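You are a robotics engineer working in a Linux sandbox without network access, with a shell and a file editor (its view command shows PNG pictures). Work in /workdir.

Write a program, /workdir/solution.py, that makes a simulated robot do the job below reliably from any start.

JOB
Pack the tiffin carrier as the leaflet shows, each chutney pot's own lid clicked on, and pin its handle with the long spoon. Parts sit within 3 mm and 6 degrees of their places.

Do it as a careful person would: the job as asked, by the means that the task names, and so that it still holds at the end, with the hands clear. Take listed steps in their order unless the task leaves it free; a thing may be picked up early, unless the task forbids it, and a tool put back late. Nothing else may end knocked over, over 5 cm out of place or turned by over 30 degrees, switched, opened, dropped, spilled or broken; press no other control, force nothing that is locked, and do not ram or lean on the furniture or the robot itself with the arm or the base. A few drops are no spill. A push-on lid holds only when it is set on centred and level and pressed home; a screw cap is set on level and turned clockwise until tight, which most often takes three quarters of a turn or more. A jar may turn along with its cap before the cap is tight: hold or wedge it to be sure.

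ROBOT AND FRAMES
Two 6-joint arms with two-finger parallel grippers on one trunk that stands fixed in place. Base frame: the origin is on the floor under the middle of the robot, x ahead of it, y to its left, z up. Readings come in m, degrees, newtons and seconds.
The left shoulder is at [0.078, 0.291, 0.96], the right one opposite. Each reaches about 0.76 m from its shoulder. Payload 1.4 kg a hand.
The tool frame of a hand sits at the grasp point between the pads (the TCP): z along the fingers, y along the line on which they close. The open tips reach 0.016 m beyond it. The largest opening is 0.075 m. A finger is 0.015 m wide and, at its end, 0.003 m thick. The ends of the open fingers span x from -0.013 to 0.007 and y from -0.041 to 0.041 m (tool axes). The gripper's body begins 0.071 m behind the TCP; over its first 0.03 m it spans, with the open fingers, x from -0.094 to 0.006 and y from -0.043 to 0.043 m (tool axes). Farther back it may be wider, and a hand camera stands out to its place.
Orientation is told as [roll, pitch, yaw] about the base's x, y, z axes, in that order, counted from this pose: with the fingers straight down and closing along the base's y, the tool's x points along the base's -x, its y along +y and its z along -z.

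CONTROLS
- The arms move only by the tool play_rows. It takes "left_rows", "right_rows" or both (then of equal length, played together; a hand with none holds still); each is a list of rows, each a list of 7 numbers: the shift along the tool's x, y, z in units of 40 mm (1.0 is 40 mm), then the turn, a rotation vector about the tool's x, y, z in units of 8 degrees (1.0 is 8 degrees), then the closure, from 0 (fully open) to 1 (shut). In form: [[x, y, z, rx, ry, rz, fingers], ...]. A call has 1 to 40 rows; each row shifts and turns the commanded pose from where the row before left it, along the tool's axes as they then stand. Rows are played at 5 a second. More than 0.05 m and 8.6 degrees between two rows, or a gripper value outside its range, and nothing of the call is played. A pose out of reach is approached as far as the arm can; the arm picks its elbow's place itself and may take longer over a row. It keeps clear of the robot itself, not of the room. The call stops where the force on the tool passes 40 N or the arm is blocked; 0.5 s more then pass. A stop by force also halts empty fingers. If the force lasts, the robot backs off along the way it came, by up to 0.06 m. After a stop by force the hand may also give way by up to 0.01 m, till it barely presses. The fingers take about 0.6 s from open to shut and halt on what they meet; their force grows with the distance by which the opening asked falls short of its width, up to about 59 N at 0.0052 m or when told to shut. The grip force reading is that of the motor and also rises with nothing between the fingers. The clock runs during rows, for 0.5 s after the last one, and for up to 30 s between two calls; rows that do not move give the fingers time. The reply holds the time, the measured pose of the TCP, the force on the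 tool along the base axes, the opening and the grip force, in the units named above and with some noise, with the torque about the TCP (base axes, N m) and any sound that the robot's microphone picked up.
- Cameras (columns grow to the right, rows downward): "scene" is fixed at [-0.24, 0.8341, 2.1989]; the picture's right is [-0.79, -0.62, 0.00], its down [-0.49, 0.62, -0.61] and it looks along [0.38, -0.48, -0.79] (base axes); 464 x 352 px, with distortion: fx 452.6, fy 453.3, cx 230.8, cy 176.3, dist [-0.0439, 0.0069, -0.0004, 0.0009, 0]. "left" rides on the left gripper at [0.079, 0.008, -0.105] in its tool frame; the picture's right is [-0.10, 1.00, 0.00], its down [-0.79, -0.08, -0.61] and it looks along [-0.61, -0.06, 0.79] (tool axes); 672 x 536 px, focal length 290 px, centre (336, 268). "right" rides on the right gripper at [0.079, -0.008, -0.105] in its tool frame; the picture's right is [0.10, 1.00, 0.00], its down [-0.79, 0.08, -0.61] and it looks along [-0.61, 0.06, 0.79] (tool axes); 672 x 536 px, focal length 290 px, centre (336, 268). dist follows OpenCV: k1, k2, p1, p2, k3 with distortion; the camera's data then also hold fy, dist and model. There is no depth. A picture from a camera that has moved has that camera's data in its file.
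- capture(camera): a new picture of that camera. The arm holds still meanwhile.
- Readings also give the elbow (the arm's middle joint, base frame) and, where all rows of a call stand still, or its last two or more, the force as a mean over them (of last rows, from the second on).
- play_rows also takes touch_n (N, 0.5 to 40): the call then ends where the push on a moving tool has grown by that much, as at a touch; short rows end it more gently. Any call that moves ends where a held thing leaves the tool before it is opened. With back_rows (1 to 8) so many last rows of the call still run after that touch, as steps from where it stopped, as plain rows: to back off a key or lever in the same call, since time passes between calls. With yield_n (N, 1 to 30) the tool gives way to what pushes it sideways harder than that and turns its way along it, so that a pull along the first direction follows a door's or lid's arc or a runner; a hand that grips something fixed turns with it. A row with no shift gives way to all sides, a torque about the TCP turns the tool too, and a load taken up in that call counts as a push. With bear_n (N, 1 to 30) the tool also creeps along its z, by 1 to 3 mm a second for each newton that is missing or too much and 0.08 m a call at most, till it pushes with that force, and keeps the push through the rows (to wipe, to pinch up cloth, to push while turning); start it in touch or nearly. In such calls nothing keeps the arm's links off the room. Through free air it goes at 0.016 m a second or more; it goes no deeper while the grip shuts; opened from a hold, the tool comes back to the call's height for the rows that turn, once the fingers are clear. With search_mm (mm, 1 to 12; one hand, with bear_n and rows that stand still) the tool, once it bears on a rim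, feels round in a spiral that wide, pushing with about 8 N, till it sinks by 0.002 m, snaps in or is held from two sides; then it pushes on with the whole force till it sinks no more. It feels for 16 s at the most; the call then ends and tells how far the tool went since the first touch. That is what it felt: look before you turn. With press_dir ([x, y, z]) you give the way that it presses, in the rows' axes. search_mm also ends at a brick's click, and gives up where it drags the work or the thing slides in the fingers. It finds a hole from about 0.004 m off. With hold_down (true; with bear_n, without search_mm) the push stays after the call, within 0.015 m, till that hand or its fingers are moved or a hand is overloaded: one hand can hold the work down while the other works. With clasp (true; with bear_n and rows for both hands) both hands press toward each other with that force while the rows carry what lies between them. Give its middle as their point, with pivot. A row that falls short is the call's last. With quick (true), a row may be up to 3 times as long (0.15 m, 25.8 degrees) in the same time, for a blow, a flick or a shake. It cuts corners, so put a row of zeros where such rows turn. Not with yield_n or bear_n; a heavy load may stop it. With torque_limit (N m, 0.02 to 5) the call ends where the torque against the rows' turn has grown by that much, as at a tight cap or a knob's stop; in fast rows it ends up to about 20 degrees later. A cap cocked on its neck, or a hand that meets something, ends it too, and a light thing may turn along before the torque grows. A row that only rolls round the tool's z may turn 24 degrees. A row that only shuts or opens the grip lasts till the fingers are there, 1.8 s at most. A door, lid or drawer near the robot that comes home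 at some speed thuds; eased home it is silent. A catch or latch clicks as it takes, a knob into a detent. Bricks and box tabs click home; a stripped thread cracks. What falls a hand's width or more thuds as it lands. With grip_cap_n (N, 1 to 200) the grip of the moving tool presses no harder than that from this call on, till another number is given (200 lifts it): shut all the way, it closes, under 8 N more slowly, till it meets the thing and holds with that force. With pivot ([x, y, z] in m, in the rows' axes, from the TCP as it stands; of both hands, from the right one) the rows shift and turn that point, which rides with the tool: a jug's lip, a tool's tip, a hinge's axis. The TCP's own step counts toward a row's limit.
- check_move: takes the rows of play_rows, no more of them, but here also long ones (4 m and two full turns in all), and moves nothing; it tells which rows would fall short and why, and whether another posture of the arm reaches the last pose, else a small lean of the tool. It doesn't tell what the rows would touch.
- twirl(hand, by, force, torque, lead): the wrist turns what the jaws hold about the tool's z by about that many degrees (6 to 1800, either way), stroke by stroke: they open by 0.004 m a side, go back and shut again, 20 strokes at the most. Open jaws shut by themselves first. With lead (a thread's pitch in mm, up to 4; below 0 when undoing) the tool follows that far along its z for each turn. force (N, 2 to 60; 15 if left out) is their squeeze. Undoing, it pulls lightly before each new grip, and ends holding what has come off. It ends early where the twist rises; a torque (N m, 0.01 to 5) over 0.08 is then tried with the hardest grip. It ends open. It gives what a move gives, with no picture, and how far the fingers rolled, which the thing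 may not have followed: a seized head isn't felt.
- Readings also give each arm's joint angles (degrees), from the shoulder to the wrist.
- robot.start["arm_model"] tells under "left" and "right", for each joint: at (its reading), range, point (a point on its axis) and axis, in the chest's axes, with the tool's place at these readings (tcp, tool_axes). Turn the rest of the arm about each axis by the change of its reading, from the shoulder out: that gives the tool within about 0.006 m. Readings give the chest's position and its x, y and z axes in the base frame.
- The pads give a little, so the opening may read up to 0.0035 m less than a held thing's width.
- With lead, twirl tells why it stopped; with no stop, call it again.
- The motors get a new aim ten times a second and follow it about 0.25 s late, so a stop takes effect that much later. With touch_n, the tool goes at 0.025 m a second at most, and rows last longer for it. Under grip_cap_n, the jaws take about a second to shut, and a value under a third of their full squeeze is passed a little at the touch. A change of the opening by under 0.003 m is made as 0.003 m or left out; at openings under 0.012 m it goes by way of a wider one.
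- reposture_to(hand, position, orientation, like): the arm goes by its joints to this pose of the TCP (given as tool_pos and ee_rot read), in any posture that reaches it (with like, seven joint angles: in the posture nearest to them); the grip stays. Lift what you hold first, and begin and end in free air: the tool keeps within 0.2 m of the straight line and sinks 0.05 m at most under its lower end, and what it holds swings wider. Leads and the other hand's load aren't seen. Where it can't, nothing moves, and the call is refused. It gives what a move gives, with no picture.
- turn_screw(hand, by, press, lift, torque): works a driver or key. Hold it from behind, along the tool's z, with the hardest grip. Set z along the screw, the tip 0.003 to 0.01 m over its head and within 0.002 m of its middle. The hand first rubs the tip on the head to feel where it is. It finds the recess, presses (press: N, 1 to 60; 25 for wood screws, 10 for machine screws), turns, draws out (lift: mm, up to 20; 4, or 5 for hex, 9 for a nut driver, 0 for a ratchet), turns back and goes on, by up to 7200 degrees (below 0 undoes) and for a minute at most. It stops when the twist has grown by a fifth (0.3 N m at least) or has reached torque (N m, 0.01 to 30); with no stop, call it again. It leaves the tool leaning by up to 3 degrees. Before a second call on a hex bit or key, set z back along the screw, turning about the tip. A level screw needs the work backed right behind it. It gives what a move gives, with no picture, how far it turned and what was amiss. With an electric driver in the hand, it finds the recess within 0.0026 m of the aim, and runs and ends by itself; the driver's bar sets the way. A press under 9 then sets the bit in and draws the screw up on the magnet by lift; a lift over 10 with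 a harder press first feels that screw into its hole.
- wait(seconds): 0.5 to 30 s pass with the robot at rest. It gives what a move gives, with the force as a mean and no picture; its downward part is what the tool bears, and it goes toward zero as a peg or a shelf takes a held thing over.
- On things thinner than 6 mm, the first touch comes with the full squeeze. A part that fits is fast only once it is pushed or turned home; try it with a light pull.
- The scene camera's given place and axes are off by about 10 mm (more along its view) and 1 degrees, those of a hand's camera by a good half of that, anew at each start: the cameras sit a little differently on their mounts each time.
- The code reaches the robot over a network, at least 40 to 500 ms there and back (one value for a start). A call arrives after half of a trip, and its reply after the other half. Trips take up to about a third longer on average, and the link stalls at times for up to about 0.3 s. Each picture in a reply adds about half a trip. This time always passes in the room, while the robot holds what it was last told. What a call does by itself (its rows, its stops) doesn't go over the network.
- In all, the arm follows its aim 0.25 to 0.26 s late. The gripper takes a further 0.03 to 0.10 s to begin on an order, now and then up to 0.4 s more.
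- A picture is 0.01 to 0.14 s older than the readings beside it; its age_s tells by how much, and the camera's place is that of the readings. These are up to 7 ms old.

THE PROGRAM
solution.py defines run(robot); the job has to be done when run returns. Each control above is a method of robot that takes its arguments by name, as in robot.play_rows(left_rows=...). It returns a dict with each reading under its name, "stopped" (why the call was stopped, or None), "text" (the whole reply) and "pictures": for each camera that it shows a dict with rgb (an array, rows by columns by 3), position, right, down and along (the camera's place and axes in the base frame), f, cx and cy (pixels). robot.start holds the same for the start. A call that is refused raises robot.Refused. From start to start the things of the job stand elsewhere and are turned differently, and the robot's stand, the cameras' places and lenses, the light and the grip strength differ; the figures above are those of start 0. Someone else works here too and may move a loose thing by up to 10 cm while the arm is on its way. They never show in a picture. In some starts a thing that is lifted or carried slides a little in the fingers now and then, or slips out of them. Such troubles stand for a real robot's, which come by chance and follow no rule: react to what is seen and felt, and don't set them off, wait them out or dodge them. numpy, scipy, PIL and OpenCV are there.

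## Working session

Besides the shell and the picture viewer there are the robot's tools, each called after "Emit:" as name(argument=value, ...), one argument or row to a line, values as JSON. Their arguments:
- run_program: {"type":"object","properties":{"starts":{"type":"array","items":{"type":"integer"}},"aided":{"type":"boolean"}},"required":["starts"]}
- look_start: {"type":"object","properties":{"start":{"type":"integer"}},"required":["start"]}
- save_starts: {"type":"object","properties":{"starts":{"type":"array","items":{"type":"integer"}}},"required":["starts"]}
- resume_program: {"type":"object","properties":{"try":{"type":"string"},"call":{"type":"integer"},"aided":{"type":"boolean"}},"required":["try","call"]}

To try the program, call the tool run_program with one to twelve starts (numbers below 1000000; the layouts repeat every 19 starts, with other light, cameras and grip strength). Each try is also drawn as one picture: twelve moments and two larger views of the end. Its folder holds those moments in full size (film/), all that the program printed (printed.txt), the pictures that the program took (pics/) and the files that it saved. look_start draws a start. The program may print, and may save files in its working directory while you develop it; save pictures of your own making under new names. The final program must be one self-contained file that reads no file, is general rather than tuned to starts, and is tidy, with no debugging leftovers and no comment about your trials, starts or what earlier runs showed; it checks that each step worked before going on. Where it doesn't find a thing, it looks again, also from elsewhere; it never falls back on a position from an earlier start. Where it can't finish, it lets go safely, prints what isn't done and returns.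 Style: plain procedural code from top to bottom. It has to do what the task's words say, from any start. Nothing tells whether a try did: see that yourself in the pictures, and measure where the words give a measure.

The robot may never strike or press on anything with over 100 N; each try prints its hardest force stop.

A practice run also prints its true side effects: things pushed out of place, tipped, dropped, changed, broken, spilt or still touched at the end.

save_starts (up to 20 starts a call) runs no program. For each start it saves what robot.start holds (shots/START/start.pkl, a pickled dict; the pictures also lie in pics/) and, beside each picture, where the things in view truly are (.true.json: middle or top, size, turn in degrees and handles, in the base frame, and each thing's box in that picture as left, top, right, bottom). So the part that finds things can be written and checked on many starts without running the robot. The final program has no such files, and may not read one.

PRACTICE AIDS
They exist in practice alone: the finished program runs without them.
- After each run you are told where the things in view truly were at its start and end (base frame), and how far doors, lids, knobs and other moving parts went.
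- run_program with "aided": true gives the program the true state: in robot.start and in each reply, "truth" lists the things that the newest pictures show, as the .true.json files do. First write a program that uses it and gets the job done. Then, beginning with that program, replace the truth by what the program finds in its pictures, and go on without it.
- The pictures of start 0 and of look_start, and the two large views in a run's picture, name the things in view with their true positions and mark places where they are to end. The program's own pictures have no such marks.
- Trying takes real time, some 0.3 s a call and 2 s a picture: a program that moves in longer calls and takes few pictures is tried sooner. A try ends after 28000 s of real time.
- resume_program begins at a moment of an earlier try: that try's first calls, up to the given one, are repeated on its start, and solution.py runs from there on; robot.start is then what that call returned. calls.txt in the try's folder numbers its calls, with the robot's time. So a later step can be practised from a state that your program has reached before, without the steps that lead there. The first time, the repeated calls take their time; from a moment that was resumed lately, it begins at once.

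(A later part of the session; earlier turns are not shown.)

```bash
cd /workdir; cat src/h_job.py
```

```text
# ---------------------------------------------------------------- taking and placing

FEELING = np.array([[0, 0, 0], [0, 0, 0], [1.2, 0, 1.2], [-1.2, 0, -1.2], [0, 1.2, 2.4], [0, -1.2, -2.4]])


def watch(robot, hand, name):
    """Takes a picture to learn where the thing is now, and gives the move up if anything has been moved."""
    if not look(robot, hand, name):
        raise RuntimeError(f"something was moved during the work on the {name}")


def gripping(hand, name):
    width = style_of(name)["width"]
    return max(0.8, 0.8 * width - 2) < arms[hand]["opening"] < width + 4


def note_grip(hand, name, hold):
    """From now on the thing, centred by the fingers, moves with the hand."""
    if frames[name]["on"] is None:
        frames[name]["home"] = where(name)
    centring = pose(-(inv(where(hand)) @ where(name) @ hold)[1, 3] * where(hand)[:3, 1])
    put(name, centring @ where(name), [1, 0.3, 0.7, 1.5, 2, 2], hand, where(hand) @ pose(10 * Z))
    arms[hand].update(holds=name, bears=style_of(name)["weight"])


def note_release(hand, base, spot):
    """The thing has come down from where it was let go, and from now on moves with the base."""
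    name = arms[hand]["holds"]
    off = inv(where(base) @ spot) @ where(name)
    tilt = 100 / sum(frames[name]["size"][:2])
    spread = [1.5, 1.5, 2, tilt, tilt, 1] if base and len(style_of(name)["stops"]) > 1 else [2, 2, 0.3, 0.3, 0.3, 2]
    put(name, where(base) @ spot @ nudge(np.r_[off[:2, 3], 0, 0, 0, yaw_of(off)]), spread, base)
    arms[hand].update(holds=None, bears=0)


def cocked(name):
    """Whether a thing rests with one side on the rim that it should have sunk past."""
    return 2 * frames[name]["size"][0] * norm(where(name)[2, :2]) > 3.3


def stops_ahead(name):
    """If a thing is already on the line that leads to its place: the stops that it has yet to be lined up at."""
    if name not in PLACES:
        return []
    (base, offset), style = PLACES[name], style_of(name)
    off = (inv(where(base)) @ where(name))[:3, 3] - offset
    along = off @ style["axis"]
    if norm(off - along * style["axis"]) > 12 or not -15 < along < style["stops"][0] + 10:
        return []
    return style["stops"][max(0, sum(stop > along + 2 for stop in style["stops"]) - 1):]


def take(robot, hand, name, hold):
    """Grips a thing with the tool at this pose of its frame, and lifts it into the open unless it is nearly in place."""
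    style = style_of(name)
    room = hand_gap(hand, (where(name) @ hold)[None], style["width"], obstacles(hand, [name]))[0]
    opening = style["width"] + np.clip(room, 4, 18)
    grip(robot, hand, opening)
    way = inv(where(name)) @ way_out(hand, where(name) @ hold)
    travel(robot, hand, where(name) @ way[-1])
    watch(robot, hand, name)
    follow(robot, hand, where(name) @ way[:3:-1])
    if room < 12:
        watch(robot, hand, name)
        settle(robot, hand, where(name) @ way[3], (1, 1, 3))
    slide(robot, hand, where(name) @ hold)
    watch(robot, hand, name)
    settle(robot, hand, where(name) @ hold, (1.1, 1.1, 1.1))
    grip(robot, hand, 0, style["force"])
    if not gripping(hand, name):
        grip(robot, hand, opening)
        frames[name]["lost"] = True
        raise RuntimeError(f"the fingers missed the {name}")
    note_grip(hand, name, hold)
    if not stops_ahead(name):
        follow(robot, hand, where(hand) @ inv(hold) @ way[1:])
        look(robot, hand)
    LOG("in hand", name, (inv(where(hand)) @ where(name) @ hold)[:3, 3], turn_of(inv(where(hand)) @ where(name) @ hold))  #D


def place(robot, hand, base, spot):
    """Brings what the hand holds to a spot of the base's frame, lining it up by sight before each narrow passage."""
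    name = arms[hand]["holds"]
    style, near = (style_of(name), stops_ahead(name)) if base else (USUAL, [])
    stops, watchers = pose(np.outer(near or style["stops"], style["axis"])), [hand, OTHER[hand]] if style["views"] else [hand]
    options, troubles = releases(hand, name, where(base) @ spot, (inv(where(name)) @ where(hand))[None])
    if near:
        troubles += norm(turn_of(inv(where(name)) @ where(base) @ spot @ options) / 15, axis=1)**2
    LOG("release", name, turn_of(options[troubles.argmin()]).round(), "%.2f" % troubles.min(), near)  #D

    def tool(T):
        return where(base) @ spot @ T @ options[troubles.argmin()] @ inv(where(name)) @ where(hand)

    def line_up(stop):
        for watcher in watchers:
            watch(robot, watcher, name)
        ends = apply(inv(where(hand)) @ where(name), grid(np.array([-1, 1]) * frames[name]["size"][1], [0], [8]))
        settle(robot, hand, tool(stop), 0.75 + 0.7 * np.abs(spin(where(base), style["axis"])), ends)
        CHECK(robot, "lined up", name)  #D

    if not near:
        if style["entry"]:
            way = line(stops[0], pose(style["entry"]), np.r_[0, 0, np.linspace(0, 1, 14)])
        else:
            way = inv(where(base) @ spot) @ way_out(hand, tool(stops[0])) @ inv(tool(pose())) @ where(base) @ spot
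        travel(robot, hand, tool(way[-1]))
    for ahead, *view in style["views"]:
        target = (where(base) @ spot @ pose(ahead * style["axis"]))[:3, 3]
        travel(robot, OTHER[hand], viewpoint(OTHER[hand], target, *view, hand_cloud(hand, tool(stops[:1 if ahead > 50 else None]))))
        watch(robot, OTHER[hand], name)
    if near:
        slide(robot, hand, pose(Z * max(0, (tool(stops[0]) - where(hand))[2, 3])) @ where(hand), 2.5, free=False)
        slide(robot, hand, tool(stops[0]), 2.5)
    else:
        watch(robot, hand, name)
        CHECK(None, "top", name)  #D
        if distance(where(hand), tool(way[-1])) > 15:
            raise RuntimeError(f"the {name} is not where it was carried to")
        follow(robot, hand, tool(way[:1:-1]), free=False)
    if not base:
        slide(robot, hand, tool(stops[1]), 2.5, free=False)
        slide(robot, hand, where(hand), free=False)
        return
    line_up(stops[0])
    for k in range(1, len(stops)):
        for attempt, shift in enumerate(pose(FEELING * (1 - style["axis"]))):
            if attempt or k > 1:
                line_up(shift @ stops[k - 1])
            slide(robot, hand, tool(shift @ stops[k]), 2.5, free=False)
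            lag = (where(hand) - tool(stops[k]))[:3, 3] @ spin(where(base), style["axis"])
            LOG("lag %.1f" % lag, stops[k][:3, 3], (where(hand) - tool(stops[k]))[:3, 3])  #D
            if lag < 2.5:
                break
            slide(robot, hand, tool(shift @ stops[k - 1]), 2.5, free=False)
        else:
            raise RuntimeError(f"the {name} does not go in")


def let_go(robot, hand, base, spot):
    """Opens the fingers as far as there is room and draws the hand up into the open."""
    name = arms[hand]["holds"]  #D
    width = style_of(arms[hand]["holds"])["width"]
    room = hand_gap(hand, where(hand)[None], width, obstacles(hand))[0]
    grip(robot, hand, width + np.clip(room, 3, 14))
    note_release(hand, base, spot)
    CHECK(robot, "opened", name)  #D
    follow(robot, hand, way_out(hand, where(hand))[1:])


def press(robot, hand, name):
    """Presses a cap in its middle, harder and harder, till it clicks."""
    grip(robot, hand, 14)
    options = where(name) @ pose(9.4 * Z, facing(*grid(range(0, 360, 10), [0, 10, 20]).T)) @ pose(-16 * Z)
    T = inv(where(name)) @ options[np.argmin(trouble(hand, options, name, 80) + options[:, 2, 2])]
    way = inv(where(name)) @ way_out(hand, where(name) @ T)
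    travel(robot, hand, where(name) @ way[-1])
    follow(robot, hand, where(name) @ way[:2:-1])
    watch(robot, hand, name)
    settle(robot, hand, where(name) @ pose(4 * Z) @ T, (1.2, 1.2, 2))
    T = where(name) @ T
    slide(robot, hand, T, 2, free=False)
    for force in range(4, 33, 4):
        reply = follow(robot, hand, np.array([T] * 3), False, np.linspace(force - 3, force, 3))
        LOG("press", force, (where(hand) - T)[:3, 3], arms[hand]["force"])  #D
        if any(sound in str(reply.get("heard")) for sound in ("snap", "click")):
            pot, offset = PLACES[name]
            frames[pot]["kind"] = "closed pot"
            put(name, where(pot) @ pose(offset), [0.2] * 6, pot)
            break
    follow(robot, hand, np.array([T] * 8), False, np.linspace(force, 0, 8))
    unsettle(frames[name]["on"], 0.4)
    follow(robot, hand, way_out(hand, where(hand))[1:])


def inspect(robot, hand, name):
    """Looks at a thing that was just packed: at a large one from both sides, at a small one and its neighbours from above."""
    look(robot, hand, name)
    if style_of(name)["views"]:
        look(robot, OTHER[hand], name)
        LOG("tilt", name, np.degrees(norm(where(name)[2, :2])).round(1), "z", (inv(where("carrier")) @ where(name))[2, 3].round(1))  #D
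        if name != "spoon" and not cocked(name):
            fix(name, [2, 3, 4])
    else:
        layer = [other for other in THINGS if frames[other]["on"] == "carrier" and not style_of(other)["views"]
                 and where(other)[2, 3] > where(name)[2, 3] - 32]
        for other in layer:
            unsettle(other, 0.25)
        for heading in (-50, 0):
            travel(robot, hand, viewpoint(hand, np.r_[where("carrier")[:2, 3], where(name)[2, 3]], heading, 0, 240, 0.15))
            look(robot, hand, name, *layer)
    CHECK(None, "inspected", name)  #D


# ---------------------------------------------------------------- the job

MOST_TRIES = 10
MOST_TRIES = 6  #D


def free_hand(robot, hand):
    """Clears up after a mishap: notes what has slipped out, backs into the open and puts down what is still held."""
    name = arms[hand]["holds"]
    if name:
        grip(robot, hand, 0, style_of(name)["force"])
    if name and not gripping(hand, name):
        put(name, nudge(np.r_[where(name)[:2, 3], TRAY, 0, 0, yaw_of(where(name))]), [1] * 6)
        frames[name]["lost"], name = True, None
        arms[hand].update(holds=None, bears=0)
    if name and stops_ahead(name):
        (base, offset), style = PLACES[name], style_of(name)
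        if frames[name]["kind"] == "pin":
            return let_go(robot, hand, base, pose(offset))
        axis, first = spin(where(base), style["axis"]), where(base) @ pose(offset + style["stops"][0] * style["axis"])
        slide(robot, hand, pose(axis * ((first - where(name))[:3, 3] @ axis)) @ where(hand), 2.5, free=False)
    if clearance(hand, where(hand)[None], obstacles(hand))[0] < 10:
        follow(robot, hand, way_out(hand, where(hand))[1:])
    if name:
        rest(robot, OTHER[hand])
        place(robot, hand, None, frames[name]["home"])
        let_go(robot, hand, None, frames[name]["home"])


def do_step(robot, name, base, spot):
    hand = "right" if name in ON_TRAY["right"] else "left"
    for side in SIDE:
        free_hand(robot, side)
    for thing in "carrier", base, name:
        if thing and frames[thing]["lost"]:
            return seek(robot, hand, thing)
    rest(robot, OTHER[hand])
    if name == "spoon":
        frames[name]["kind"] = "pin" if frames[name]["on"] else "spoon"
    sunk = (inv(where(base)) @ where(name))[:3, 2] * [1, 1, 0]
    aim = spot @ pose(-1.2 * sunk / length(sunk)) if frames[name]["on"] and cocked(name) else spot
    take(robot, hand, name, choose_grip(hand, name, where(base) @ spot))
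    place(robot, hand, base, aim)
    let_go(robot, hand, base, spot)
    if frames[name]["kind"] == "cap":
        watch(robot, hand, name)
        LOG("tilt", name, np.degrees(norm(where(name)[2, :2])).round(1), "z", (inv(where(base)) @ where(name))[:3, 3].round(1))  #D
        if not cocked(name):
            press(robot, hand, name)
    if base:
        inspect(robot, hand, base if frames[base]["kind"] == "closed pot" else name)
    else:
        look(robot, hand)
    MARK(name)  #D


def in_place(name, base, spot, slack):
    """Whether a thing was last seen at its spot; a cap also has to have clicked."""
    frame, off = frames[name], inv(where(base) @ spot) @ where(name)
    if frame["lost"] or frame["on"] != base:
        return False
    if name == "carrier":
        return norm(off[:3, 3]) < 30 and abs(yaw_of(off)) < 10
    if frame["kind"] == "cap":
        return frames[base]["kind"] == "closed pot"
    if frame["kind"] == "pot" and any(frames[other]["on"] == name for other in THINGS):
        return True
    return norm(off[:3, 3] * [1, 1, 0.3]) < slack and not cocked(name)


def steps_left(steps, tries):
    """The things that are not in place, leaving out what has been checked and then covered."""
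    names = list(steps)
    covered = max([0] + [k for k, name in enumerate(names) if style_of(name)["views"] and frames[name]["on"] == "carrier"])
    return [name for name in names[covered:] if not in_place(name, *steps[name], min(3, 1.7 + 0.2 * tries[name]))]


def pack(robot, steps):
    """Does the first step that is left, again and again, till none is or one keeps failing."""
    tries = dict.fromkeys(steps, 0)
    while (left := steps_left(steps, tries)) and tries[left[0]] < MOST_TRIES:
        tries[left[0]] += 1
        LOG("STEP", left[0], tries[left[0]])  #D
        with mishaps_noted(robot):
            do_step(robot, left[0], *steps[left[0]])
    return left


def run(robot):
    begin(robot.start)
    survey(robot)
    gap = (middle_of("right") + middle_of("left"))[1] / 2 + 15
    handy = nudge(np.array([middle_of("right")[0] - 88, np.clip(0, gap - 25, gap + 25), TABLE, 0, 0, -80]))
    frames["carrier"]["handy"] = handy; MARK("surveyed")  #D
    left = pack(robot, {"carrier": (None, handy), **{name: (base, pose(offset)) for name, (base, offset) in PLACES.items()}})
    for hand in 3 * list(SIDE):
        with mishaps_noted(robot):
            free_hand(robot, hand)
            rest(robot, hand)
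    print("Not in place: " + ", ".join(left) if left else "The carrier is packed and pinned.")
```

```bash
cd /workdir; cat src/e_moving.py src/g_planning.py
```

```text
# ---------------------------------------------------------------- moving

OPEN = 75


@contextmanager
def mishaps_noted(robot):
    """Lets the program go on after a move that was stopped, refused or given up."""
    try:
        yield
    except (RuntimeError, robot.Refused) as mishap:
        print("Mishap:", mishap)
        LOG("MISHAP", mishap)  #D


def angles_for(hand, T):
    """The true joint angles that put the tool at T."""
    mean = belief["mean"]
    return joints(hand, pose(-mean[arms[hand]["base"]]) @ T @ inv(nudge(mean[frames[hand]["slot"]])))


def pose_at(hand, q):
    mean = belief["mean"]
    return pose(mean[arms[hand]["base"]]) @ chain(hand, q)[0] @ nudge(mean[frames[hand]["slot"]])


def reach(hand, T):
    """How many degrees the joints stay inside their limits with the tool at T. The last degrees of a
    stretching elbow add little reach and count for less."""
    true = angles_for(hand, T)
    q = true - belief["mean"][arms[hand]["errors"]][:6]
    spare = np.minimum(q, true) - LIMITS[:, 0]
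    spare[..., 2] *= np.abs(spare[..., 2]) / 100
    return np.minimum(spare, LIMITS[:, 1] - q).min(-1)


def hand_cloud(hand, T):
    """Points all over a hand whose tool is at T."""
    half = arms[hand]["opening"] / 2
    return apply(T, np.r_[grid([-94, -44, 7], [-half - 30, 0, half + 30], [-55, -100]), grid([0], [-half, half], [16, -20]),
                          grid([50, 100], [0], [-117]), grid([-80, -8], [-36, 36], [-140, -190])])


def obstacles(hand, but=()):
    """Points on the other hand and on all things that this hand does not hold."""
    things = [name for name in THINGS if frames[name]["known"] and not rides_on(name, [hand, *but])]
    return np.concatenate([hand_cloud(OTHER[hand], where(OTHER[hand]))] + [apply(where(name), frames[name]["cloud"]) for name in things])


def hand_gap(hand, T, opening, points):
    """The least distance from the fingers, gripper, camera and wrist, at each of the poses T, to the points."""
    gaps = []
    for part in np.array_split(T, 1 + len(T) // 50):
        near = cKDTree(apply(part, [[-10, 0, -80]])[:, 0]).query(points)[0] < 175
        x, y, z = np.moveaxis(apply(inv(part), points[near]), -1, 0).astype(np.float32)
        roll = np.radians(SIDE[hand] * joints(hand, part)[:, 5:]).astype(np.float32)
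        ahead = -(x + 44) * np.cos(roll) - y * np.sin(roll)
        out, axis = np.abs(y) - opening / 2, np.hypot(x + 44, y)
        back = np.minimum(out - 2.8 - 0.17 * (16 - z), 0.92 * (out - 7.5 + 0.43 * (z + 11.2)))
        rear = np.minimum(0.75 * (-x - 6.3 - 0.87 * (16 - z)), 0.95 * (z + 39 - 0.32 * (x + 56)))
        solids = [(-out, out - 25.5, back, rear, np.abs(x + 43.5) - 50.5, z - 16, -70 - z),
                  (np.abs(x + 43.5) - 50.5, out - 25.5, np.abs(z + 64) - 5),
                  (np.abs(x + 44) - 50, np.abs(y) - 43, np.abs(z + 86) - 15),
                  (axis - 32, z + 85),
                  (np.abs(x - 30) - 72, np.abs(y - 6 * SIDE[hand]) - 13, np.abs(z + 117) - 14),
                  (np.abs(ahead - 50) - 50, np.sqrt(np.abs(axis**2 - ahead**2) + (z + 166)**2) - 32)]
        gaps.append(np.min([np.max(faces, 0) for faces in solids], (0, 2), initial=50))
    return np.concatenate(gaps)


def clearance(hand, T, points):
    """The least distance from the hand and what it holds, at each of the poses T, to the points, the trays and the trunk."""
    arm = arms[hand]
    corners = np.r_[grid([-6, 7], [-40, 40], [16]), grid([-94], [-60, 60], [-50]), [[100, 0, -105]]]
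    gaps = hand_gap(hand, T, arm["opening"], points)
    if arm["holds"]:
        load, (radius, half, height) = inv(where(hand)) @ where(arm["holds"]), frames[arm["holds"]]["size"]
        near = cKDTree((T @ load)[:, :3, 3]).query(points)[0] < radius + half + height + 50
        x, y, z = np.moveaxis(apply(inv(T @ load), points[near]), -1, 0).astype(np.float32)
        gaps = np.minimum(gaps, np.max([np.hypot((np.abs(x) - half).clip(0), y) - radius, -z, z - height - 40], 0).min(1, initial=50))
        corners = np.r_[corners, apply(load, np.r_[ring(radius, 0)[::6, :3] + half * X, [-(radius + half) * X]])]
    x, _, z = np.moveaxis(apply(T, corners), -1, 0)
    return np.minimum(gaps, np.min([z - TRAY - 10, x - 110, np.maximum(x - 152, z - 875)], (0, 2)))


def play(robot, hand, aims, **options):
    """Sends the commanded pose through the aims, in rows that are cut and rounded as the robot takes them."""
    arm, rows, passed = arms[hand], [], [arms[hand]["aim"]]
    for aim in aims:
        gap = inv(passed[-1]) @ aim
        count = 1 + int(max(norm(gap[:3, 3]) / 40, norm(turn_of(gap)) / 8))
        for part in line(passed[-1], aim, np.arange(1, count + 1) / count):
            step = inv(passed[-1]) @ part
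            step = np.r_[step[:3, 3].round(1), turn_of(step).round(2)]
            passed.append(passed[-1] @ nudge(step))
            rows.append([*(step / [40, 40, 40, 8, 8, 8]).tolist(), arm["closure"]])
    for first in range(0, len(rows), 40):
        reply = robot.play_rows(**{hand + "_rows": rows[first:first + 40]}, **options)
        arm["aim"] = passed[min(first + 40, len(rows))]
        if reply["stopped"] or "out of reach" in reply["text"]:
            note_readings(reply)
            arm["aim"] = arm["read"]
            raise RuntimeError(reply["stopped"] or f"the {hand} arm fell short")
    return reply


def drive(robot, hand, path, free=True, push=0):
    """Takes the joints through a path of true angles. Each is commanded ahead by its friction, by what the
    hand bears or pushes down with, and by the rest of its sag, which is learnt from moves that end in free air."""
    arm = arms[hand]
    ways, sides = [np.zeros(6)], [arm["play"]]
    for step in np.diff(path, axis=0, prepend=[angles_for(hand, where(hand))]):
        ways.append(np.clip(ways[-1] + step / 0.2, -1, 1))
        sides.append(np.clip(sides[-1] + step / 0.1, -1, 1))
    readings = path - joint_errors(hand, path, np.array(sides[1:]))[0]
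    T, axes, points = chain(hand, path)
    levers = np.cross(axes, (T @ inv(where(hand)) @ where(arm["holds"] or hand))[:, None, :3, 3] - points)[..., 2]
    ahead = arm["sag"] + np.array(ways[1:]) * FRICTION + levers * np.c_[arm["bears"] - push] / STIFFNESS
    reply = play(robot, hand, chain(hand, readings + ahead)[0])
    if len(path) > 2:
        note_joints(hand, readings[-1] - np.clip(readings[-1] - readings[max(0, len(path) - 6)], -2, 2))
    note_readings(reply)
    LOG("drive", hand, len(path), "miss", readings[-1] - arm["q"], "way", ways[-1].round(1), "sag", arm["sag"], "ld", (levers[-1] * arm["bears"] / STIFFNESS)[1:5], "err", (where(hand) - pose_at(hand, path[-1]))[:3, 3].round(1), "F", arm["force"], "op %.1f" % arm["opening"], reply["stopped"] or "", file="moves.txt")  #D
    if free:
        miss = readings[-1] - arm["q"]
        arm["sag"] = np.clip(arm["sag"] + 0.6 * miss - 0.35 * miss.clip(-0.4, 0.4), -1, 1)
    return reply


def line(A, B, shares):
    shares = np.asarray(shares)[:, None]
    return pose(A[:3, 3] + shares * (B - A)[:3, 3], A[:3, :3] @ turn(shares * turn_of(inv(A) @ B)))


def distance(A, B):
    """How far two poses are apart, a degree counting as a millimetre."""
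    return np.hypot(norm((A - B)[..., :3, 3], axis=-1), norm(turn_of(inv(A) @ B), axis=-1))


def eased(n):
    return (1 - np.cos(np.pi * np.arange(1, n + 1) / n)) / 2


def follow(robot, hand, way, free=True, push=0):
    """Takes the tool through these poses, one to a row."""
    if reach(hand, way).min() < -0.2:
        raise RuntimeError(f"the {hand} arm cannot reach")
    return drive(robot, hand, angles_for(hand, way), free, push)


def slide(robot, hand, T, pace=4, free=True):
    """Moves the tool straight to T, by about so many mm a row."""
    now = where(hand)
    return follow(robot, hand, line(now, T, eased(int(distance(now, T) / pace) + 1)), free)


def settle(robot, hand, T, slack=(0.8, 0.8, 1.4), marks=((0, 0, 10),)):
    """Corrects the tool in free air till these points of it are within the slack of their places at T."""
    for attempt in range(12):
        miss = norm((apply(where(hand), marks) - apply(T, marks)) / slack, axis=1).max()
        if miss < 0.9 + 0.08 * attempt and norm(turn_of(inv(T) @ where(hand))) < 1:
            break
        if miss > 4 and attempt > 2:
            arms[hand]["sag"] = np.zeros(6)
            raise RuntimeError(f"something is in the {hand} hand's way")
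        slide(robot, hand, T, 3)
    LOG("settle", hand, attempt, (apply(where(hand), marks) - apply(T, marks)).ravel(), turn_of(where(hand) @ inv(T)))  #D


def detours(hand, ends, count=900):
    """Postures scattered about and above the straight way between two poses."""
    plain, sizes = line(*ends, chance.uniform(-0.5, 1.5, count).clip(0, 1)), chance.random((count, 1))**2
    poses = pose(plain[:, :3, 3] + np.outer(chance.uniform(0, 220, count), Z) + sizes * chance.normal(0, 110, (count, 3)),
                 turn(sizes**2 * chance.normal(0, [8, 8, 70], (count, 3))) @ plain[:, :3, :3])
    limits = LIMITS + belief["mean"][arms[hand]["errors"]][:6, None] + [[60, -60], [45, -3], [15, -15], [4, -3], [4, -4], [4, -4]]
    return np.clip(angles_for(hand, poses), *limits.T)


def travel(robot, hand, T):
    """Takes the tool to T, clear of everything and with its load level. Routes grow from both ends till they meet."""
    ends, points, held = np.array([where(hand), T]), obstacles(hand), arms[hand]["holds"]
    (first, last), at_ends = angles_for(hand, ends), clearance(hand, ends, points) - 2

    def span(a, b):
        return norm((a - b) * LEVERS)

    def free_part(a, b, leeway):
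        path = np.linspace(a, b, int(span(a, b) / 7) + 2)
        poses = pose_at(hand, path)
        needed = np.min(at_ends + norm(poses[:, None, :3, 3] - ends[:, :3, 3], axis=-1) / 15, 1, initial=20)
        tipping = np.degrees(norm(poses[:, None, 2, :3] - ends[:, 2, :3], axis=-1).min(1)) if held else 0
        return path[:np.argmax(np.r_[np.maximum(needed - clearance(hand, poses, points), tipping - 12) > leeway, True])]

    trees = [[first]], [[last]]
    for k, target in enumerate([last, *detours(hand, ends)] if reach(hand, T) > -0.2 else []):
        leeway, halves = k / 150, {}
        for side in k % 2, 1 - k % 2:
            route = min(trees[side], key=lambda route: span(route[-1], target) * chance.uniform(1, 2))
            path = free_part(route[-1], target, leeway)
            trees[side].extend(route + [q] for q in path[-3:1:-7])
            target, halves[side] = path[-1], route + [path[-1]]
        if span(halves[0][-1], halves[1][-1]) < 1:
            break
    else:
        LOG("travel", hand, T[:3, 3], "legs", 0, "tried", 999, "FAILED", "ends", at_ends + 2)  #D
        raise RuntimeError(f"the {hand} hand has no free way")
    route, path = halves[0] + halves[1][::-1], []
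    while len(route) > 1:
        skip = next(k for k in reversed(range(len(route))) if k == 1 or span(free_part(route[0], route[k], leeway)[-1], route[k]) < 1)
        path.append(route[0] + np.outer(eased(int(span(route[0], route[skip]) / (14 if held else 20)) + 3), route[skip] - route[0]))
        route = route[skip:]
    LOG("travel", hand, T[:3, 3], "legs", len(path), "tried", k, "ends", at_ends + 2)  #D
    drive(robot, hand, np.concatenate(path))


def rest(robot, hand):
    T = pose([330, 350 * SIDE[hand], 950], facing(0, 5))
    if distance(where(hand), T) > 20:
        travel(robot, hand, T)


def grip(robot, hand, opening, force=200):
    arms[hand]["closure"] = float(np.clip(1 - opening / OPEN, 0, 1))
    note_readings(play(robot, hand, [arms[hand]["aim"]] * 3, grip_cap_n=force))
    LOG("grip", hand, "%.1f" % opening, force, "-> %.1f" % arms[hand]["opening"], DEV['rec'][-1][2][hand + '_finger_force'])  #D


def viewpoint(hand, target, heading, lean, away, slant=0.3, tilt=0, shun=()):
    """The reachable, free pose that comes nearest to looking at the target in this way, mirrored for the right hand."""
    changes = grid(range(-60, 61, 15), range(-24, 41, 8), range(-30, 121, 30), [-0.15, 0, 0.15], [-15, 0, 15])
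    options = changes[np.argsort(norm(changes / [15, 8, 30, 0.12, 10], axis=1))] + [heading, lean, away, slant, tilt]
    R = facing(SIDE[hand] * options[:, 0], options[:, 1], SIDE[hand] * options[:, 4])
    sight = np.c_[-options[:, 3], 0 * options[:, 3], np.sqrt(1 - options[:, 3]**2)] * options[:, 2:3] + [79, 0, -105]
    poses, points = pose(target - (R @ sight[..., None])[..., 0], R), np.concatenate([obstacles(hand), *shun])
    poses = poses[reach(hand, poses) > 5]
    for first in range(0, len(poses), 50):
        free = clearance(hand, poses[first:first + 50], points) > 35
        if free.any():
            return poses[first + np.argmax(free)]
    raise RuntimeError(f"the {hand} camera has no place to look from")


# ---------------------------------------------------------------- choosing grips and ways

PITCH, FLOOR = 41, 3.7
PLACES = {  # the leaflet's steps in their order: what a thing goes on, and where
    IDLIS[0]: ("carrier", (26.2, -26.2, FLOOR)),
    IDLIS[1]: ("carrier", (-26.2, -26.2, FLOOR)),
    IDLIS[2]: ("carrier", (26.2, 26.2, FLOOR)),
    IDLIS[3]: ("carrier", (-26.2, 26.2, FLOOR)),
    TIERS[0]: ("carrier", (0, 0, PITCH)),
    "red pot": ("carrier", (0, 30, PITCH + FLOOR)),
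    "green pot": ("carrier", (0, -30, PITCH + FLOOR)),
    "red cap": ("red pot", (0, 0, 19.5)),
    "green cap": ("green pot", (0, 0, 19.5)),
    TIERS[1]: ("carrier", (0, 0, 2 * PITCH)),
    VADAS[0]: ("carrier", (28.6, -16.5, 2 * PITCH + FLOOR)),
    VADAS[1]: ("carrier", (-28.6, -16.5, 2 * PITCH + FLOOR)),
    VADAS[2]: ("carrier", (0, 33, 2 * PITCH + FLOOR)),
    "lid": ("carrier", (0, 0, 3 * PITCH)),
    "handle": ("carrier", (0, 0, 132)),
    "spoon": ("carrier", (18.3, 0, 148)),
}
# The pads touch at "point" and their tips reach past it by "depth". "turns" leave a thing alike. It comes from
# "entry" or else from above, goes to its place against "axis", and is lined up at each of the distances "stops"
# but the last, where it is let go. The other hand watches that from "views": a distance along the axis and a viewpoint.
USUAL = dict(headings=[0], leans=range(-10, 41, 5), tilts=[0], turns=range(0, 360, 4), force=200,
             entry=None, axis=Z, stops=[6, 0.5], views=[])
ASIDE, ABOVE, IN_FRONT = (15, -10, 10, 270, 0.3, -50), (80, -120, 10, 230, 0, 30), (25, -20, 55, 210, 0.2, 30)
GRIPS = {
    "carrier": dict(USUAL, point=(-71.6, 0, 140), depth=16, width=3, weight=2.3, headings=[90], turns=[0]),
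    "tier": dict(USUAL, point=(0, -66, 34), depth=12, width=3, weight=1.3, headings=[0, 180],
                 entry=(0, -55, 18), stops=[7, 0.5], views=[ASIDE]),
    "lid": dict(USUAL, point=(0, 0, 20), depth=7, width=19.4, weight=1, entry=(0, -55, 18), stops=[8, 0.5], views=[ASIDE]),
    "handle": dict(USUAL, point=(0, 0, 57.4), depth=10, width=14, weight=1, tilts=range(-40, 41, 5), turns=[0, 180],
                   stops=[44, 34, 22, 12, 1], views=[ASIDE]),
    "spoon": dict(USUAL, point=(54.7, 0, 12), depth=3.3, width=12, weight=0.4, headings=[0, 180], leans=[-10, 0, 30], turns=[0],
                  entry=(190, 0, 0), axis=X, stops=[167.5, 159, 151, 30.5, 22.5, 13], views=[ABOVE, IN_FRONT]),
    "pin": dict(USUAL, point=(87.3, 0, 12), depth=7, width=31, weight=0.2, headings=[0, 180], turns=[0],
                axis=X, stops=[10, 0], views=[IN_FRONT]),
    "pot": dict(USUAL, point=(0, 0, 21), depth=7, width=44, weight=0.4, force=12, stops=[2.5]),
    "closed pot": dict(USUAL, point=(0, 0, 26), depth=5, width=50.6, weight=0.4, force=8, stops=[2.5]),
    "cap": dict(USUAL, point=(0, 0, 6), depth=3, width=50.6, weight=0, force=8, stops=[9, 3]),
    "idli": dict(USUAL, point=(0, 0, 9.6), depth=5, width=46, weight=0.2, force=3.5, stops=[7]),
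    "vada": dict(USUAL, point=(0, 0, 10), depth=5, width=52, weight=0.2, force=3.5, stops=[5]),
}


def style_of(name):
    return GRIPS[frames[name]["kind"]]


def trouble(hand, poses, name, rise):
    """How tight the hand is at each of the poses round a thing, and whether it can rise from there."""
    spare = np.minimum(reach(hand, poses), reach(hand, pose(rise * Z) @ poses))
    gaps = np.full(spare.shape, -50.0)
    if spare.max() > 1:
        gaps[spare > 1] = hand_gap(hand, poses[spare > 1], style_of(name)["width"] + 4, obstacles(hand, [name]))
    DEV['gaps'] = gaps, spare  #D
    return np.exp(-gaps / 3) + np.exp(-spare.clip(0) / 3) + (angles_for(hand, poses)[..., 5] / 1000)**2


def turns_of(name):
    return pose(R=turn(np.outer(style_of(name)["turns"], Z)))


def releases(hand, name, goal, holds):
    """The poses in its goal's frame at which a thing may be let go, and the trouble of each with each hold.
    Food may be let go tilted a little to the side, which makes room for the fingers."""
    style = style_of(name)
    tilts = np.outer([0, -5, 5, -10, 10] if name in IDLIS + VADAS else [0], np.cross(holds[0, :3, 1], Z))
    options = (turns_of(name)[:, None] @ pose(R=turn(tilts))).reshape(-1, 4, 4)
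    shifts = [*np.outer([1, 0.5], style["entry"])] if style["entry"] else []
    troubles = [trouble(hand, goal @ pose(shift) @ options @ holds[:, None], name, 30 if name in ("handle", "spoon") else 80)
                for shift in shifts + [style["stops"][-1] * style["axis"]]]
    return options, sum(troubles) + 8 * (1 - options[:, 2, 2])


def choose_grip(hand, name, goal):
    """The tool's pose in the thing's frame that is best for taking it and for letting it go at its goal."""
    style, turns = style_of(name), turns_of(name)
    angles = grid(style["headings"], style["leans"], style["tilts"])
    holds = pose(style["point"], facing(*angles.T)) @ pose((style["depth"] - 16) * Z + np.outer(angles[:, 1] / 20, X))
    holds[:, 2, 3] += (1.6 - apply(holds, [[7, 0, 16]])[:, 0, 2]).clip(0)
    taking = trouble(hand, where(name) @ turns @ holds[:, None], name, 50)
    g1 = DEV['gaps']  #D
    leaving = releases(hand, name, goal, holds)[1]
    best = np.argmin(taking.min(1) + leaving.min(1) + norm((angles[:, 1:] - [10, 0]) / 100, axis=1)**2)
    if max(taking[best].min(), leaving[best].min()) > 3:
        raise RuntimeError(f"the {hand} hand has no grip on the {name}")
    i, j = taking[best].argmin(), leaving[best].argmin(); DEV['plan'] = (*angles[best], g1[0][best, i], g1[1][best, i], DEV['gaps'][0][best, j], DEV['gaps'][1][best, j]); LOG('grip plan', name, hand, 'style/gap,spare x2', np.round(DEV['plan'], 1))  #D
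    return turns[taking[best].argmin()] @ holds[best]


def way_out(hand, T):
    """Steps up from T, each to the side where there is more room, till the hand is in the open."""
    steps, way, points = grid([0, -1.5, 1.5], [0, -1.5, 1.5], [5], [0], [0], [0, -1.2, 1.2]), [T], obstacles(hand)
    points = points[norm(points - T[:3, 3], axis=1) < 300]
    while len(way) < 40:
        options = pose(way[-1][:3, 3] + steps[:, :3], turn(steps[:, 3:]) @ way[-1][:3, :3])
        gaps = clearance(hand, options, points)
        best = np.argmax(np.minimum(gaps, len(way) - 1) + np.minimum(reach(hand, options), 3) - 0.5 * norm(steps, axis=1))
        way.append(options[best])
        if len(way) > 7 and gaps[best] > 14:
            break
    LOG("way", len(way), (way[-1] - T)[:3, 3], turn_of(way[-1] @ inv(T))[2].round(), clearance(hand, np.array(way), points).round().astype(int))  #D
    return np.array(way)
```

```bash
cd /workdir; cat src/c_filter.py src/d_seeing.py
```

```text
# ---------------------------------------------------------------- what is known, and how well

USUAL_ERRORS = np.array([[0, 0, 0, 0, 0, 0], [-0.09, 0, 0, -0.03, 0, -0.03], [0, -0.25, -0.55, -1, -0.25, 0]])
ERROR_SPREAD = np.array([[0.7, 0.6, 0.8, 2.5, 2, 3], [0.04, 0.03, 0.04, 0.05, 0.07, 0.05], [0, 0.2, 0.25, 0.4, 0.3, 0]])
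WOBBLE = np.array([0.7, 0.8, 0.7, 0.2, 0.18, 0.2])
arms, frames, belief = {}, {}, {}
chance = np.random.default_rng(0)


def unknowns(spread):
    """Adds numbers that are zero give or take their spread to the filter and returns their indices."""
    n = len(belief["mean"])
    belief["mean"] = np.pad(belief["mean"], (0, len(spread)))
    belief["cov"] = np.pad(belief["cov"], (0, len(spread)))
    belief["cov"][n:, n:] = np.diag(np.square(spread))
    return slice(n, n + len(spread))


def joint_errors(hand, q, play):
    """How far the joints are from their readings, and the terms which that is made of:
    an offset, the side of its play that a joint rests on, and the lever of the hand's weight."""
    T, axes, points = chain(hand, q)
    lever = np.cross(axes, apply(T, [[-44, 0, -110]]) - points)[..., 2] / 300
    terms = np.stack(np.broadcast_arrays(1, play, lever), -2)
    return (terms * (USUAL_ERRORS + belief["mean"][arms[hand]["errors"]].reshape(3, 6))).sum(-2), terms


def arm_model(hand):
    """Where the tool is by the joint readings, and how that depends on the filter's numbers."""
    arm, base = arms[hand], belief["mean"][arms[hand]["base"]]
    errors, terms = joint_errors(hand, arm["q"], arm["play"])
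    T, axes, points = chain(hand, arm["q"] + errors)
    J = np.zeros((6, len(belief["mean"])))
    J[:, arm["errors"]] = np.tile(np.c_[np.radians(np.cross(points + base, axes)), axes].T, 3) * terms.ravel()
    J[:3, arm["base"]] = np.eye(3)
    return pose(base) @ T, J


def locate(name):
    """The pose of a hand, camera, finger or thing, and how it depends on the filter's numbers."""
    if name is None:
        return np.eye(4), np.zeros((6, len(belief["mean"])))
    frame = frames[name]
    T, J = arm_model(name) if name in SIDE else locate(frame["on"])
    T = T @ frame["at"] @ nudge(belief["mean"][frame["slot"]])
    J[:, frame["slot"]] = twists(T)
    return T, J


def where(name):
    return locate(name)[0]


def rides_on(name, bases):
    """Whether a thing is one of the bases or moves with one."""
    return name in THINGS and (name in bases or frames[name]["on"] in bases or rides_on(frames[name]["on"], bases))


def loosen(name, spread, about=None):
    """Lets a frame have shifted and turned by this much, along the axes of a pose or else its own."""
    slot = frames[name]["slot"]
    A = (np.eye(6) if about is None else inv(twists(where(name))) @ twists(about)) * spread
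    belief["cov"][slot, slot] += A @ A.T


def put(name, T, spread, on=None, about=None):
    """Notes that a thing is at T, give or take the spread, and from now on moves with another frame."""
    frame = frames[name]
    frame.update(on=on, at=inv(where(on)) @ T, known=True, lost=False)
    belief["mean"][frame["slot"]] = belief["cov"][frame["slot"]] = belief["cov"][:, frame["slot"]] = 0
    loosen(name, spread, about)


def fix(name, axes):
    """Notes that along or about these of its six axes a thing is just as it was put."""
    rows = frames[name]["slot"].start + np.array(axes)
    gain = belief["cov"][:, rows] @ inv(belief["cov"][np.ix_(rows, rows)] + 0.15**2 * np.eye(len(rows)))
    belief["mean"] -= gain @ belief["mean"][rows]
    belief["cov"] -= gain @ belief["cov"][rows]


def note_joints(hand, q):
    """Follows the arm to new joint readings; the unexplained part of its error fades as it goes."""
    arm, slot = arms[hand], frames[hand]["slot"]
    kept = np.exp(-norm(q - arm["q"]) / 30 - 0.01)
    arm.update(q=q, play=np.clip(arm["play"] + (q - arm["q"]) / 0.1, -1, 1))
    belief["mean"][slot] *= kept
    belief["cov"][slot] *= kept
    belief["cov"][:, slot] *= kept
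    loosen(hand, np.sqrt(1 - kept**2) * WOBBLE)


def note_readings(reply):
    for hand, arm in arms.items():
        R = Rotation.from_euler("xyz", reply[hand + "_ee_rot"], degrees=True).as_matrix() @ DOWN
        arm.update(read=pose(1000 * np.array(reply[hand + "_tool_pos"]), R), opening=1000 * reply[hand + "_opening"],
                   force=np.array(reply[hand + "_force"]))
        note_joints(hand, joints(hand, arm["read"]))


def begin(start):
    """Sets the filter up. Whatever the joints' errors, the fingertips begin near where they are read."""
    arms.clear()
    frames.clear()
    belief.update(mean=np.zeros(0), cov=np.zeros((0, 0)))
    for hand, s in SIDE.items():
        arms[hand] = dict(errors=unknowns(ERROR_SPREAD.ravel()), base=unknowns([40] * 3), q=np.zeros(6), play=np.zeros(6),
                          sag=np.zeros(6), closure=0.0, holds=None, bears=0)
        axes = np.array([[-0.0975 * s, 0.99524, 0], [-0.78713, -0.07711 * s, -0.61195], [-0.60904, -0.05967 * s, 0.7909]])
        frames[hand] = dict(at=pose(), slot=unknowns(WOBBLE))
        frames[hand, "camera"] = dict(on=hand, at=pose([79, 8 * s, -105], axes.T), slot=unknowns([4, 4, 8, 0.3, 0.3, 0.3]))
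    for name, colour in THINGS.items():
        kind = name.split()[-1]
        frames[name] = dict(SHAPES[kind], cloud=cloud(**SHAPES[kind]), size=SIZES[kind], kind=kind, colour=colour,
                            slot=unknowns([0] * 6), known=False, lost=True, on=None)
    note_readings(start)
    for hand, arm in arms.items():
        arm["aim"] = arm["read"]
        J = (inv(twists(arm["read"])) @ arm_model(hand)[1])[:3]
        belief["cov"] -= belief["cov"] @ J.T @ inv(J @ belief["cov"] @ J.T + 7**2 * np.eye(3)) @ J @ belief["cov"]


# ---------------------------------------------------------------- seeing

SLANTS = 12


def project(picture, points):
    return picture["f"] * points[..., :2] / np.maximum(points[..., 2:], 1) + picture["centre"]


def nearest_edges(rgb):
    """The picture's edge points, and for each slant of edge and each pixel the index of the nearest one."""
    mix = np.array([[0.33, 0.33, 0.33], [0.8, -0.8, 0], [0.35, 0.35, -0.7]], np.float32)
    smooth = cv2.GaussianBlur(cv2.transform(np.sqrt(rgb.astype(np.float32) + 10) * 20, mix), (0, 0), 0.8)
    du, dv = cv2.Sobel(smooth, -1, 1, 0, scale=1 / 8), cv2.Sobel(smooth, -1, 0, 1, scale=1 / 8)
    a, b = dot(du, du) - dot(dv, dv), 2 * dot(du, dv)
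    size, slant = np.sqrt(np.hypot(a, b)), np.arctan2(b, a) / 2
    across = np.dstack([np.cos(slant), np.sin(slant)])
    pixels = np.dstack(np.indices(size.shape, np.float32)[::-1])
    ahead, behind = (cv2.remap(size, pixels + way * across, None, cv2.INTER_CUBIC) for way in (1, -1))
    floor = np.maximum(max(0.8, 2 * np.median(size)), 0.25 * cv2.dilate(size, np.ones((7, 7))))
    peak = (size > ahead) & (size > behind) & (size > floor)
    shift = (ahead - behind)[peak] / (4 * size - 2 * ahead - 2 * behind)[peak]
    points, nearest = pixels[peak] + shift[:, None] * across[peak], []
    for k in range(SLANTS):
        alike = np.abs(np.cos(slant[peak] - np.pi * k / SLANTS)) > 0.95
        blank = np.ones(size.shape, np.uint8)
        blank[peak] = ~alike
        labels = cv2.distanceTransformWithLabels(blank, cv2.DIST_L2, 5, labelType=cv2.DIST_LABEL_PIXEL)[1]
        nearest.append(np.r_[0, np.flatnonzero(alike)].astype(np.int32)[labels])
    return points, np.array(nearest)


def prepare(hand, shot):
    points, nearest = nearest_edges(shot["rgb"])
    smooth = cv2.blur(shot["rgb"].astype(np.float32), (3, 3)) + 1
    return dict(hand=hand, f=shot["f"], centre=np.array([shot["cx"], shot["cy"]]) - 0.5, points=points, nearest=nearest,
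                tint=smooth[..., :2] / smooth.sum(2, keepdims=True), free=np.pad(np.ones(np.subtract(smooth.shape[:2], 8), np.uint8), 4))


def mask_hands(picture):
    """Marks the pixels that the hands cover."""
    for hand, arm in arms.items():
        opening, to_camera = arm["opening"], inv(where((picture["hand"], "camera"))) @ where(hand)
        parts = [grid([-94, -12], [-45, 45], [-64, -125]), grid([-76, -12], [-32, 32], [-125, -200]),
                 grid([-12, 100], [-14, 14], [-104, -130]),
                 grid([-20, 7], SIDE[hand] * (opening / 2 + np.array([25, -34])), [-61, -74])]
        for corners in fingers(hand, opening):
            parts += [corners[3:], np.r_[corners[:4], corners[-2:], corners[-1:] - [44, 0, 37]]]
        for corners in (apply(to_camera, part) for part in parts):
            if corners[:, 2].min() > 15:
                hull = cv2.convexHull(np.int32(project(picture, corners).round()))
                cv2.fillConvexPoly(picture["free"], hull, 0)
                cv2.polylines(picture["free"], [hull], True, 0, 7)


def outline(picture, edges, T):
    """Where the edges of a thing at T, in the camera's frame, show: as the thing's own points and
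    outward sides, and as places and outward directions in the picture."""
    eye = inv(T)[..., None, :3, 3]
    points, along, out, half, rounding = np.split(edges, [3, 6, 9, 12], 1)
    side = np.cross(along, points - eye)
    distance = length(side)
    outward = side * np.sign(dot(side, out) + 1e-9)[..., None] / distance
    lean = np.minimum(length(rounding * outward) / distance, 1)
    side = outward * np.sqrt(1 - lean**2) + lean * np.cross(along, side) / distance
    points = points + np.sign(dot(side, half))[..., None] * half + rounding**2 * side / length(rounding * side)
    across = spin(T, side)[..., :2]
    return points, side, project(picture, apply(T, points)), across


def pixel(picture, places):
    height, width = picture["free"].shape
    return (np.clip(places[..., 1] + 0.5, 0, height - 1).astype(int),
            np.clip(places[..., 0] + 0.5, 0, width - 1).astype(int))


def offsets(picture, places, across):
    """The steps from these places to the nearest edges of like slant; far for places out of sight."""
    slant = np.rint(np.arctan2(across[..., 1], across[..., 0]) * SLANTS / np.pi).astype(int) % SLANTS
    v, u = pixel(picture, places)
    return np.where(picture["free"][v, u, None], picture["points"][picture["nearest"][slant, v, u]] - places, 1000)


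def hidden(points, eye):
    """Which points a known thing hides from the eye."""
    result, skin = np.zeros(len(points), bool), 0.7
    for name in THINGS:
        if not frames[name]["lost"]:
            back = inv(where(name))
            p = apply(back, points)
            ray = spin(back, eye - points) + 1e-9
            for box in frames[name].get("boxes", []):
                a, b = (np.add(box[:3], skin) - p) / ray, (np.subtract(box[3:], skin) - p) / ray
                result |= np.minimum(a, b).max(1).clip(0) < np.maximum(a, b).min(1).clip(None, 1)
            for inner, outer, low, high in frames[name].get("tubes", []):
                ends = np.sort(np.clip(([[low + skin], [high - skin]] - p[:, 2]) / ray[:, 2], 0, 1), 0)
                closest = np.clip(-dot(p[:, :2], ray[:, :2]) / dot(ray[:, :2], ray[:, :2]), *ends)
                radii = norm(p[:, :2] + np.vstack([ends, closest])[..., None] * ray[:, :2], axis=-1)
                result |= (ends[0] < ends[1]) & (radii[2] < outer - skin) & (radii.max(0) > inner + skin)
    return result


def in_sight(picture, name):
    """Those edges of a thing or finger that the picture should show."""
    camera, T, edges = where((picture["hand"], "camera")), where(name), frames[name]["edges"]
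    points, _, places, _ = outline(picture, edges, inv(camera) @ T)
    free = picture["free"][pixel(picture, places)] > 0
    return edges[free][~hidden(apply(T, points[free]), camera[:3, 3])] if free.any() else edges[free]


def with_load(picture, name):
    """The edges in sight of a thing and of whatever sits at a well known place on it, in the thing's frame."""
    parts = [in_sight(picture, name)]
    for other in THINGS:
        slot = frames[other]["slot"]
        if frames[other]["on"] == name and not frames[other]["lost"] and belief["cov"][slot, slot][:3, :3].trace() < 2:
            edges, T = with_load(picture, other), inv(where(name)) @ where(other)
            parts.append(np.c_[apply(T, edges[:, :3]), spin(T, edges[:, 3:12].reshape(-1, 3)).reshape(-1, 9), edges[:, 12:]])
    return np.concatenate(parts)


def tinted(picture, name, places, across):
    """Whether the picture has the thing's colour just inside these places of its outline."""
    return norm(picture["tint"][pixel(picture, places - 2 * across)] - frames[name]["colour"], axis=-1) < 0.1


def fit(picture, name, need=0.47, tint=0, edges=None):
    """Fits a thing's outline to the picture near where it is thought to be. If that share of the outline
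    is found, the filter learns from it. Returns the share, or None for a thing that is out of sight."""
    edges = in_sight(picture, name) if edges is None else edges
    if len(edges) < max(12, 0.12 * len(frames[name]["edges"])):
        return None
    (camera, by_camera), (T, by_thing) = locate((picture["hand"], "camera")), locate(name)
    J = inv(twists(T)) @ (by_thing - by_camera)
    root = np.linalg.cholesky(J @ belief["cov"] @ J.T + 1e-6 * np.eye(6))
    T = inv(camera) @ T
    zoom = picture["f"] / np.median(norm(apply(T, edges[:, :3]), axis=1))
    doubt, blur = (norm(root[:3]) + np.radians(norm(root[3:])) * np.abs(edges[:, :3]).max()) * zoom, np.hypot(1, 0.7 * zoom)
    count = int(np.clip(6 * doubt, 24, 120))
    guesses = chance.normal(size=(count, 6)) * np.sqrt(np.linspace(0, 5, count))[:, None]
    for slack in blur + np.array([doubt / 3, doubt / 5, doubt / 10, 0.7, 0.3, 0, 0]):
        tried = T @ nudge(guesses @ root.T)
        points, side, places, across = outline(picture, edges, tried)
        steps = offsets(picture, places, across)
        miss = dot(steps, across / length(across))
        found = 1 / (1 + (0.8 * miss**2 + 0.2 * dot(steps, steps)) / (1.5 * slack)**2)**2
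        slope = np.concatenate([side, np.radians(np.cross(points, side))], -1) @ root
        slope *= picture["f"] / apply(tried, points)[..., 2:].clip(20) / length(across)
        weighted = np.swapaxes(slope * found[..., None], 1, 2) * 8 / blur**2 / np.sqrt(len(edges) + 10)
        firmness = weighted @ slope + np.eye(6)
        guesses = guesses + np.linalg.solve(firmness, weighted @ miss[..., None] - guesses[..., None])[..., 0]
    shares = found.sum(1) / (len(edges) + 4) - 0.005 * dot(guesses, guesses)
    best = np.argmax(shares)
    share = shares[best] * (norm(guesses[best]) < 7)
    if tint and tinted(picture, name, places[best], across[best]).mean() < tint:
        share = 0
    if share >= need:
        gain = belief["cov"] @ J.T @ inv(root).T
        belief["mean"] += gain @ guesses[best]
        belief["cov"] -= gain @ (np.eye(6) - inv(firmness[best])) @ gain.T
    DEBUG.append((name, round(float(share), 2), round(float(norm(guesses[best])), 1), round(doubt)))  #D
    return share


def find(picture, name, spots, spread=(6, 6, 0.2, 0.2, 0.2, 4), on=None):
    """Searches the picture for a thing near any of the spots, each a shift and a rotation vector."""
    frame, (radius, half, height) = frames[name], frames[name]["size"]
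    before = dict(frame), {key: value.copy() for key, value in belief.items()}
    for other in THINGS:
        if not frames[other]["lost"] and not rides_on(other, [name]) and (on is None or frames[other]["size"][0] < 60):
            apart = spots[:, :3] - where(other)[:3, 3]
            spots = spots[(norm(apart[:, :2], axis=1) > radius + frames[other]["size"][0] - 8) | (np.abs(apart[:, 2]) > 8)]
    to_camera = inv(where((picture["hand"], "camera")))
    edges, scores = frame["edges"][::1 + len(frame["edges"]) // 50], np.zeros(len(spots))
    for first in range(0, len(spots), 2000):
        tried = to_camera @ nudge(spots[first:first + 2000])
        _, _, places, across = outline(picture, edges, tried)
        steps = offsets(picture, places, across) * tried[:, 2:3, 3:].clip(100) / picture["f"]
        scores[first:first + 2000] = (tinted(picture, name, places - 2 * across, across) / (1 + dot(steps, steps) / 20)).mean(1)
    need, best = 0.55 if len(frame["edges"]) > 300 else 0.6 if on else 0.7, None
    for _ in range(min(8, len(spots))):
        spot = spots[np.argmax(scores)]
        scores[norm(spots - spot, axis=1) < 15 + half / 3] = 0
        put(name, nudge(spot), spread, on)
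        share = fit(picture, name, need=2, tint=0.4) or 0
        if share > need:
            need, best = share, spot
    if best is not None:
        put(name, nudge(best), spread, on)
        if fit(picture, name, need - 0.05) >= need - 0.05:
            return True
    frame.update(before[0])
    belief.update(before[1])
    return False


DEBUG = []  #D
```

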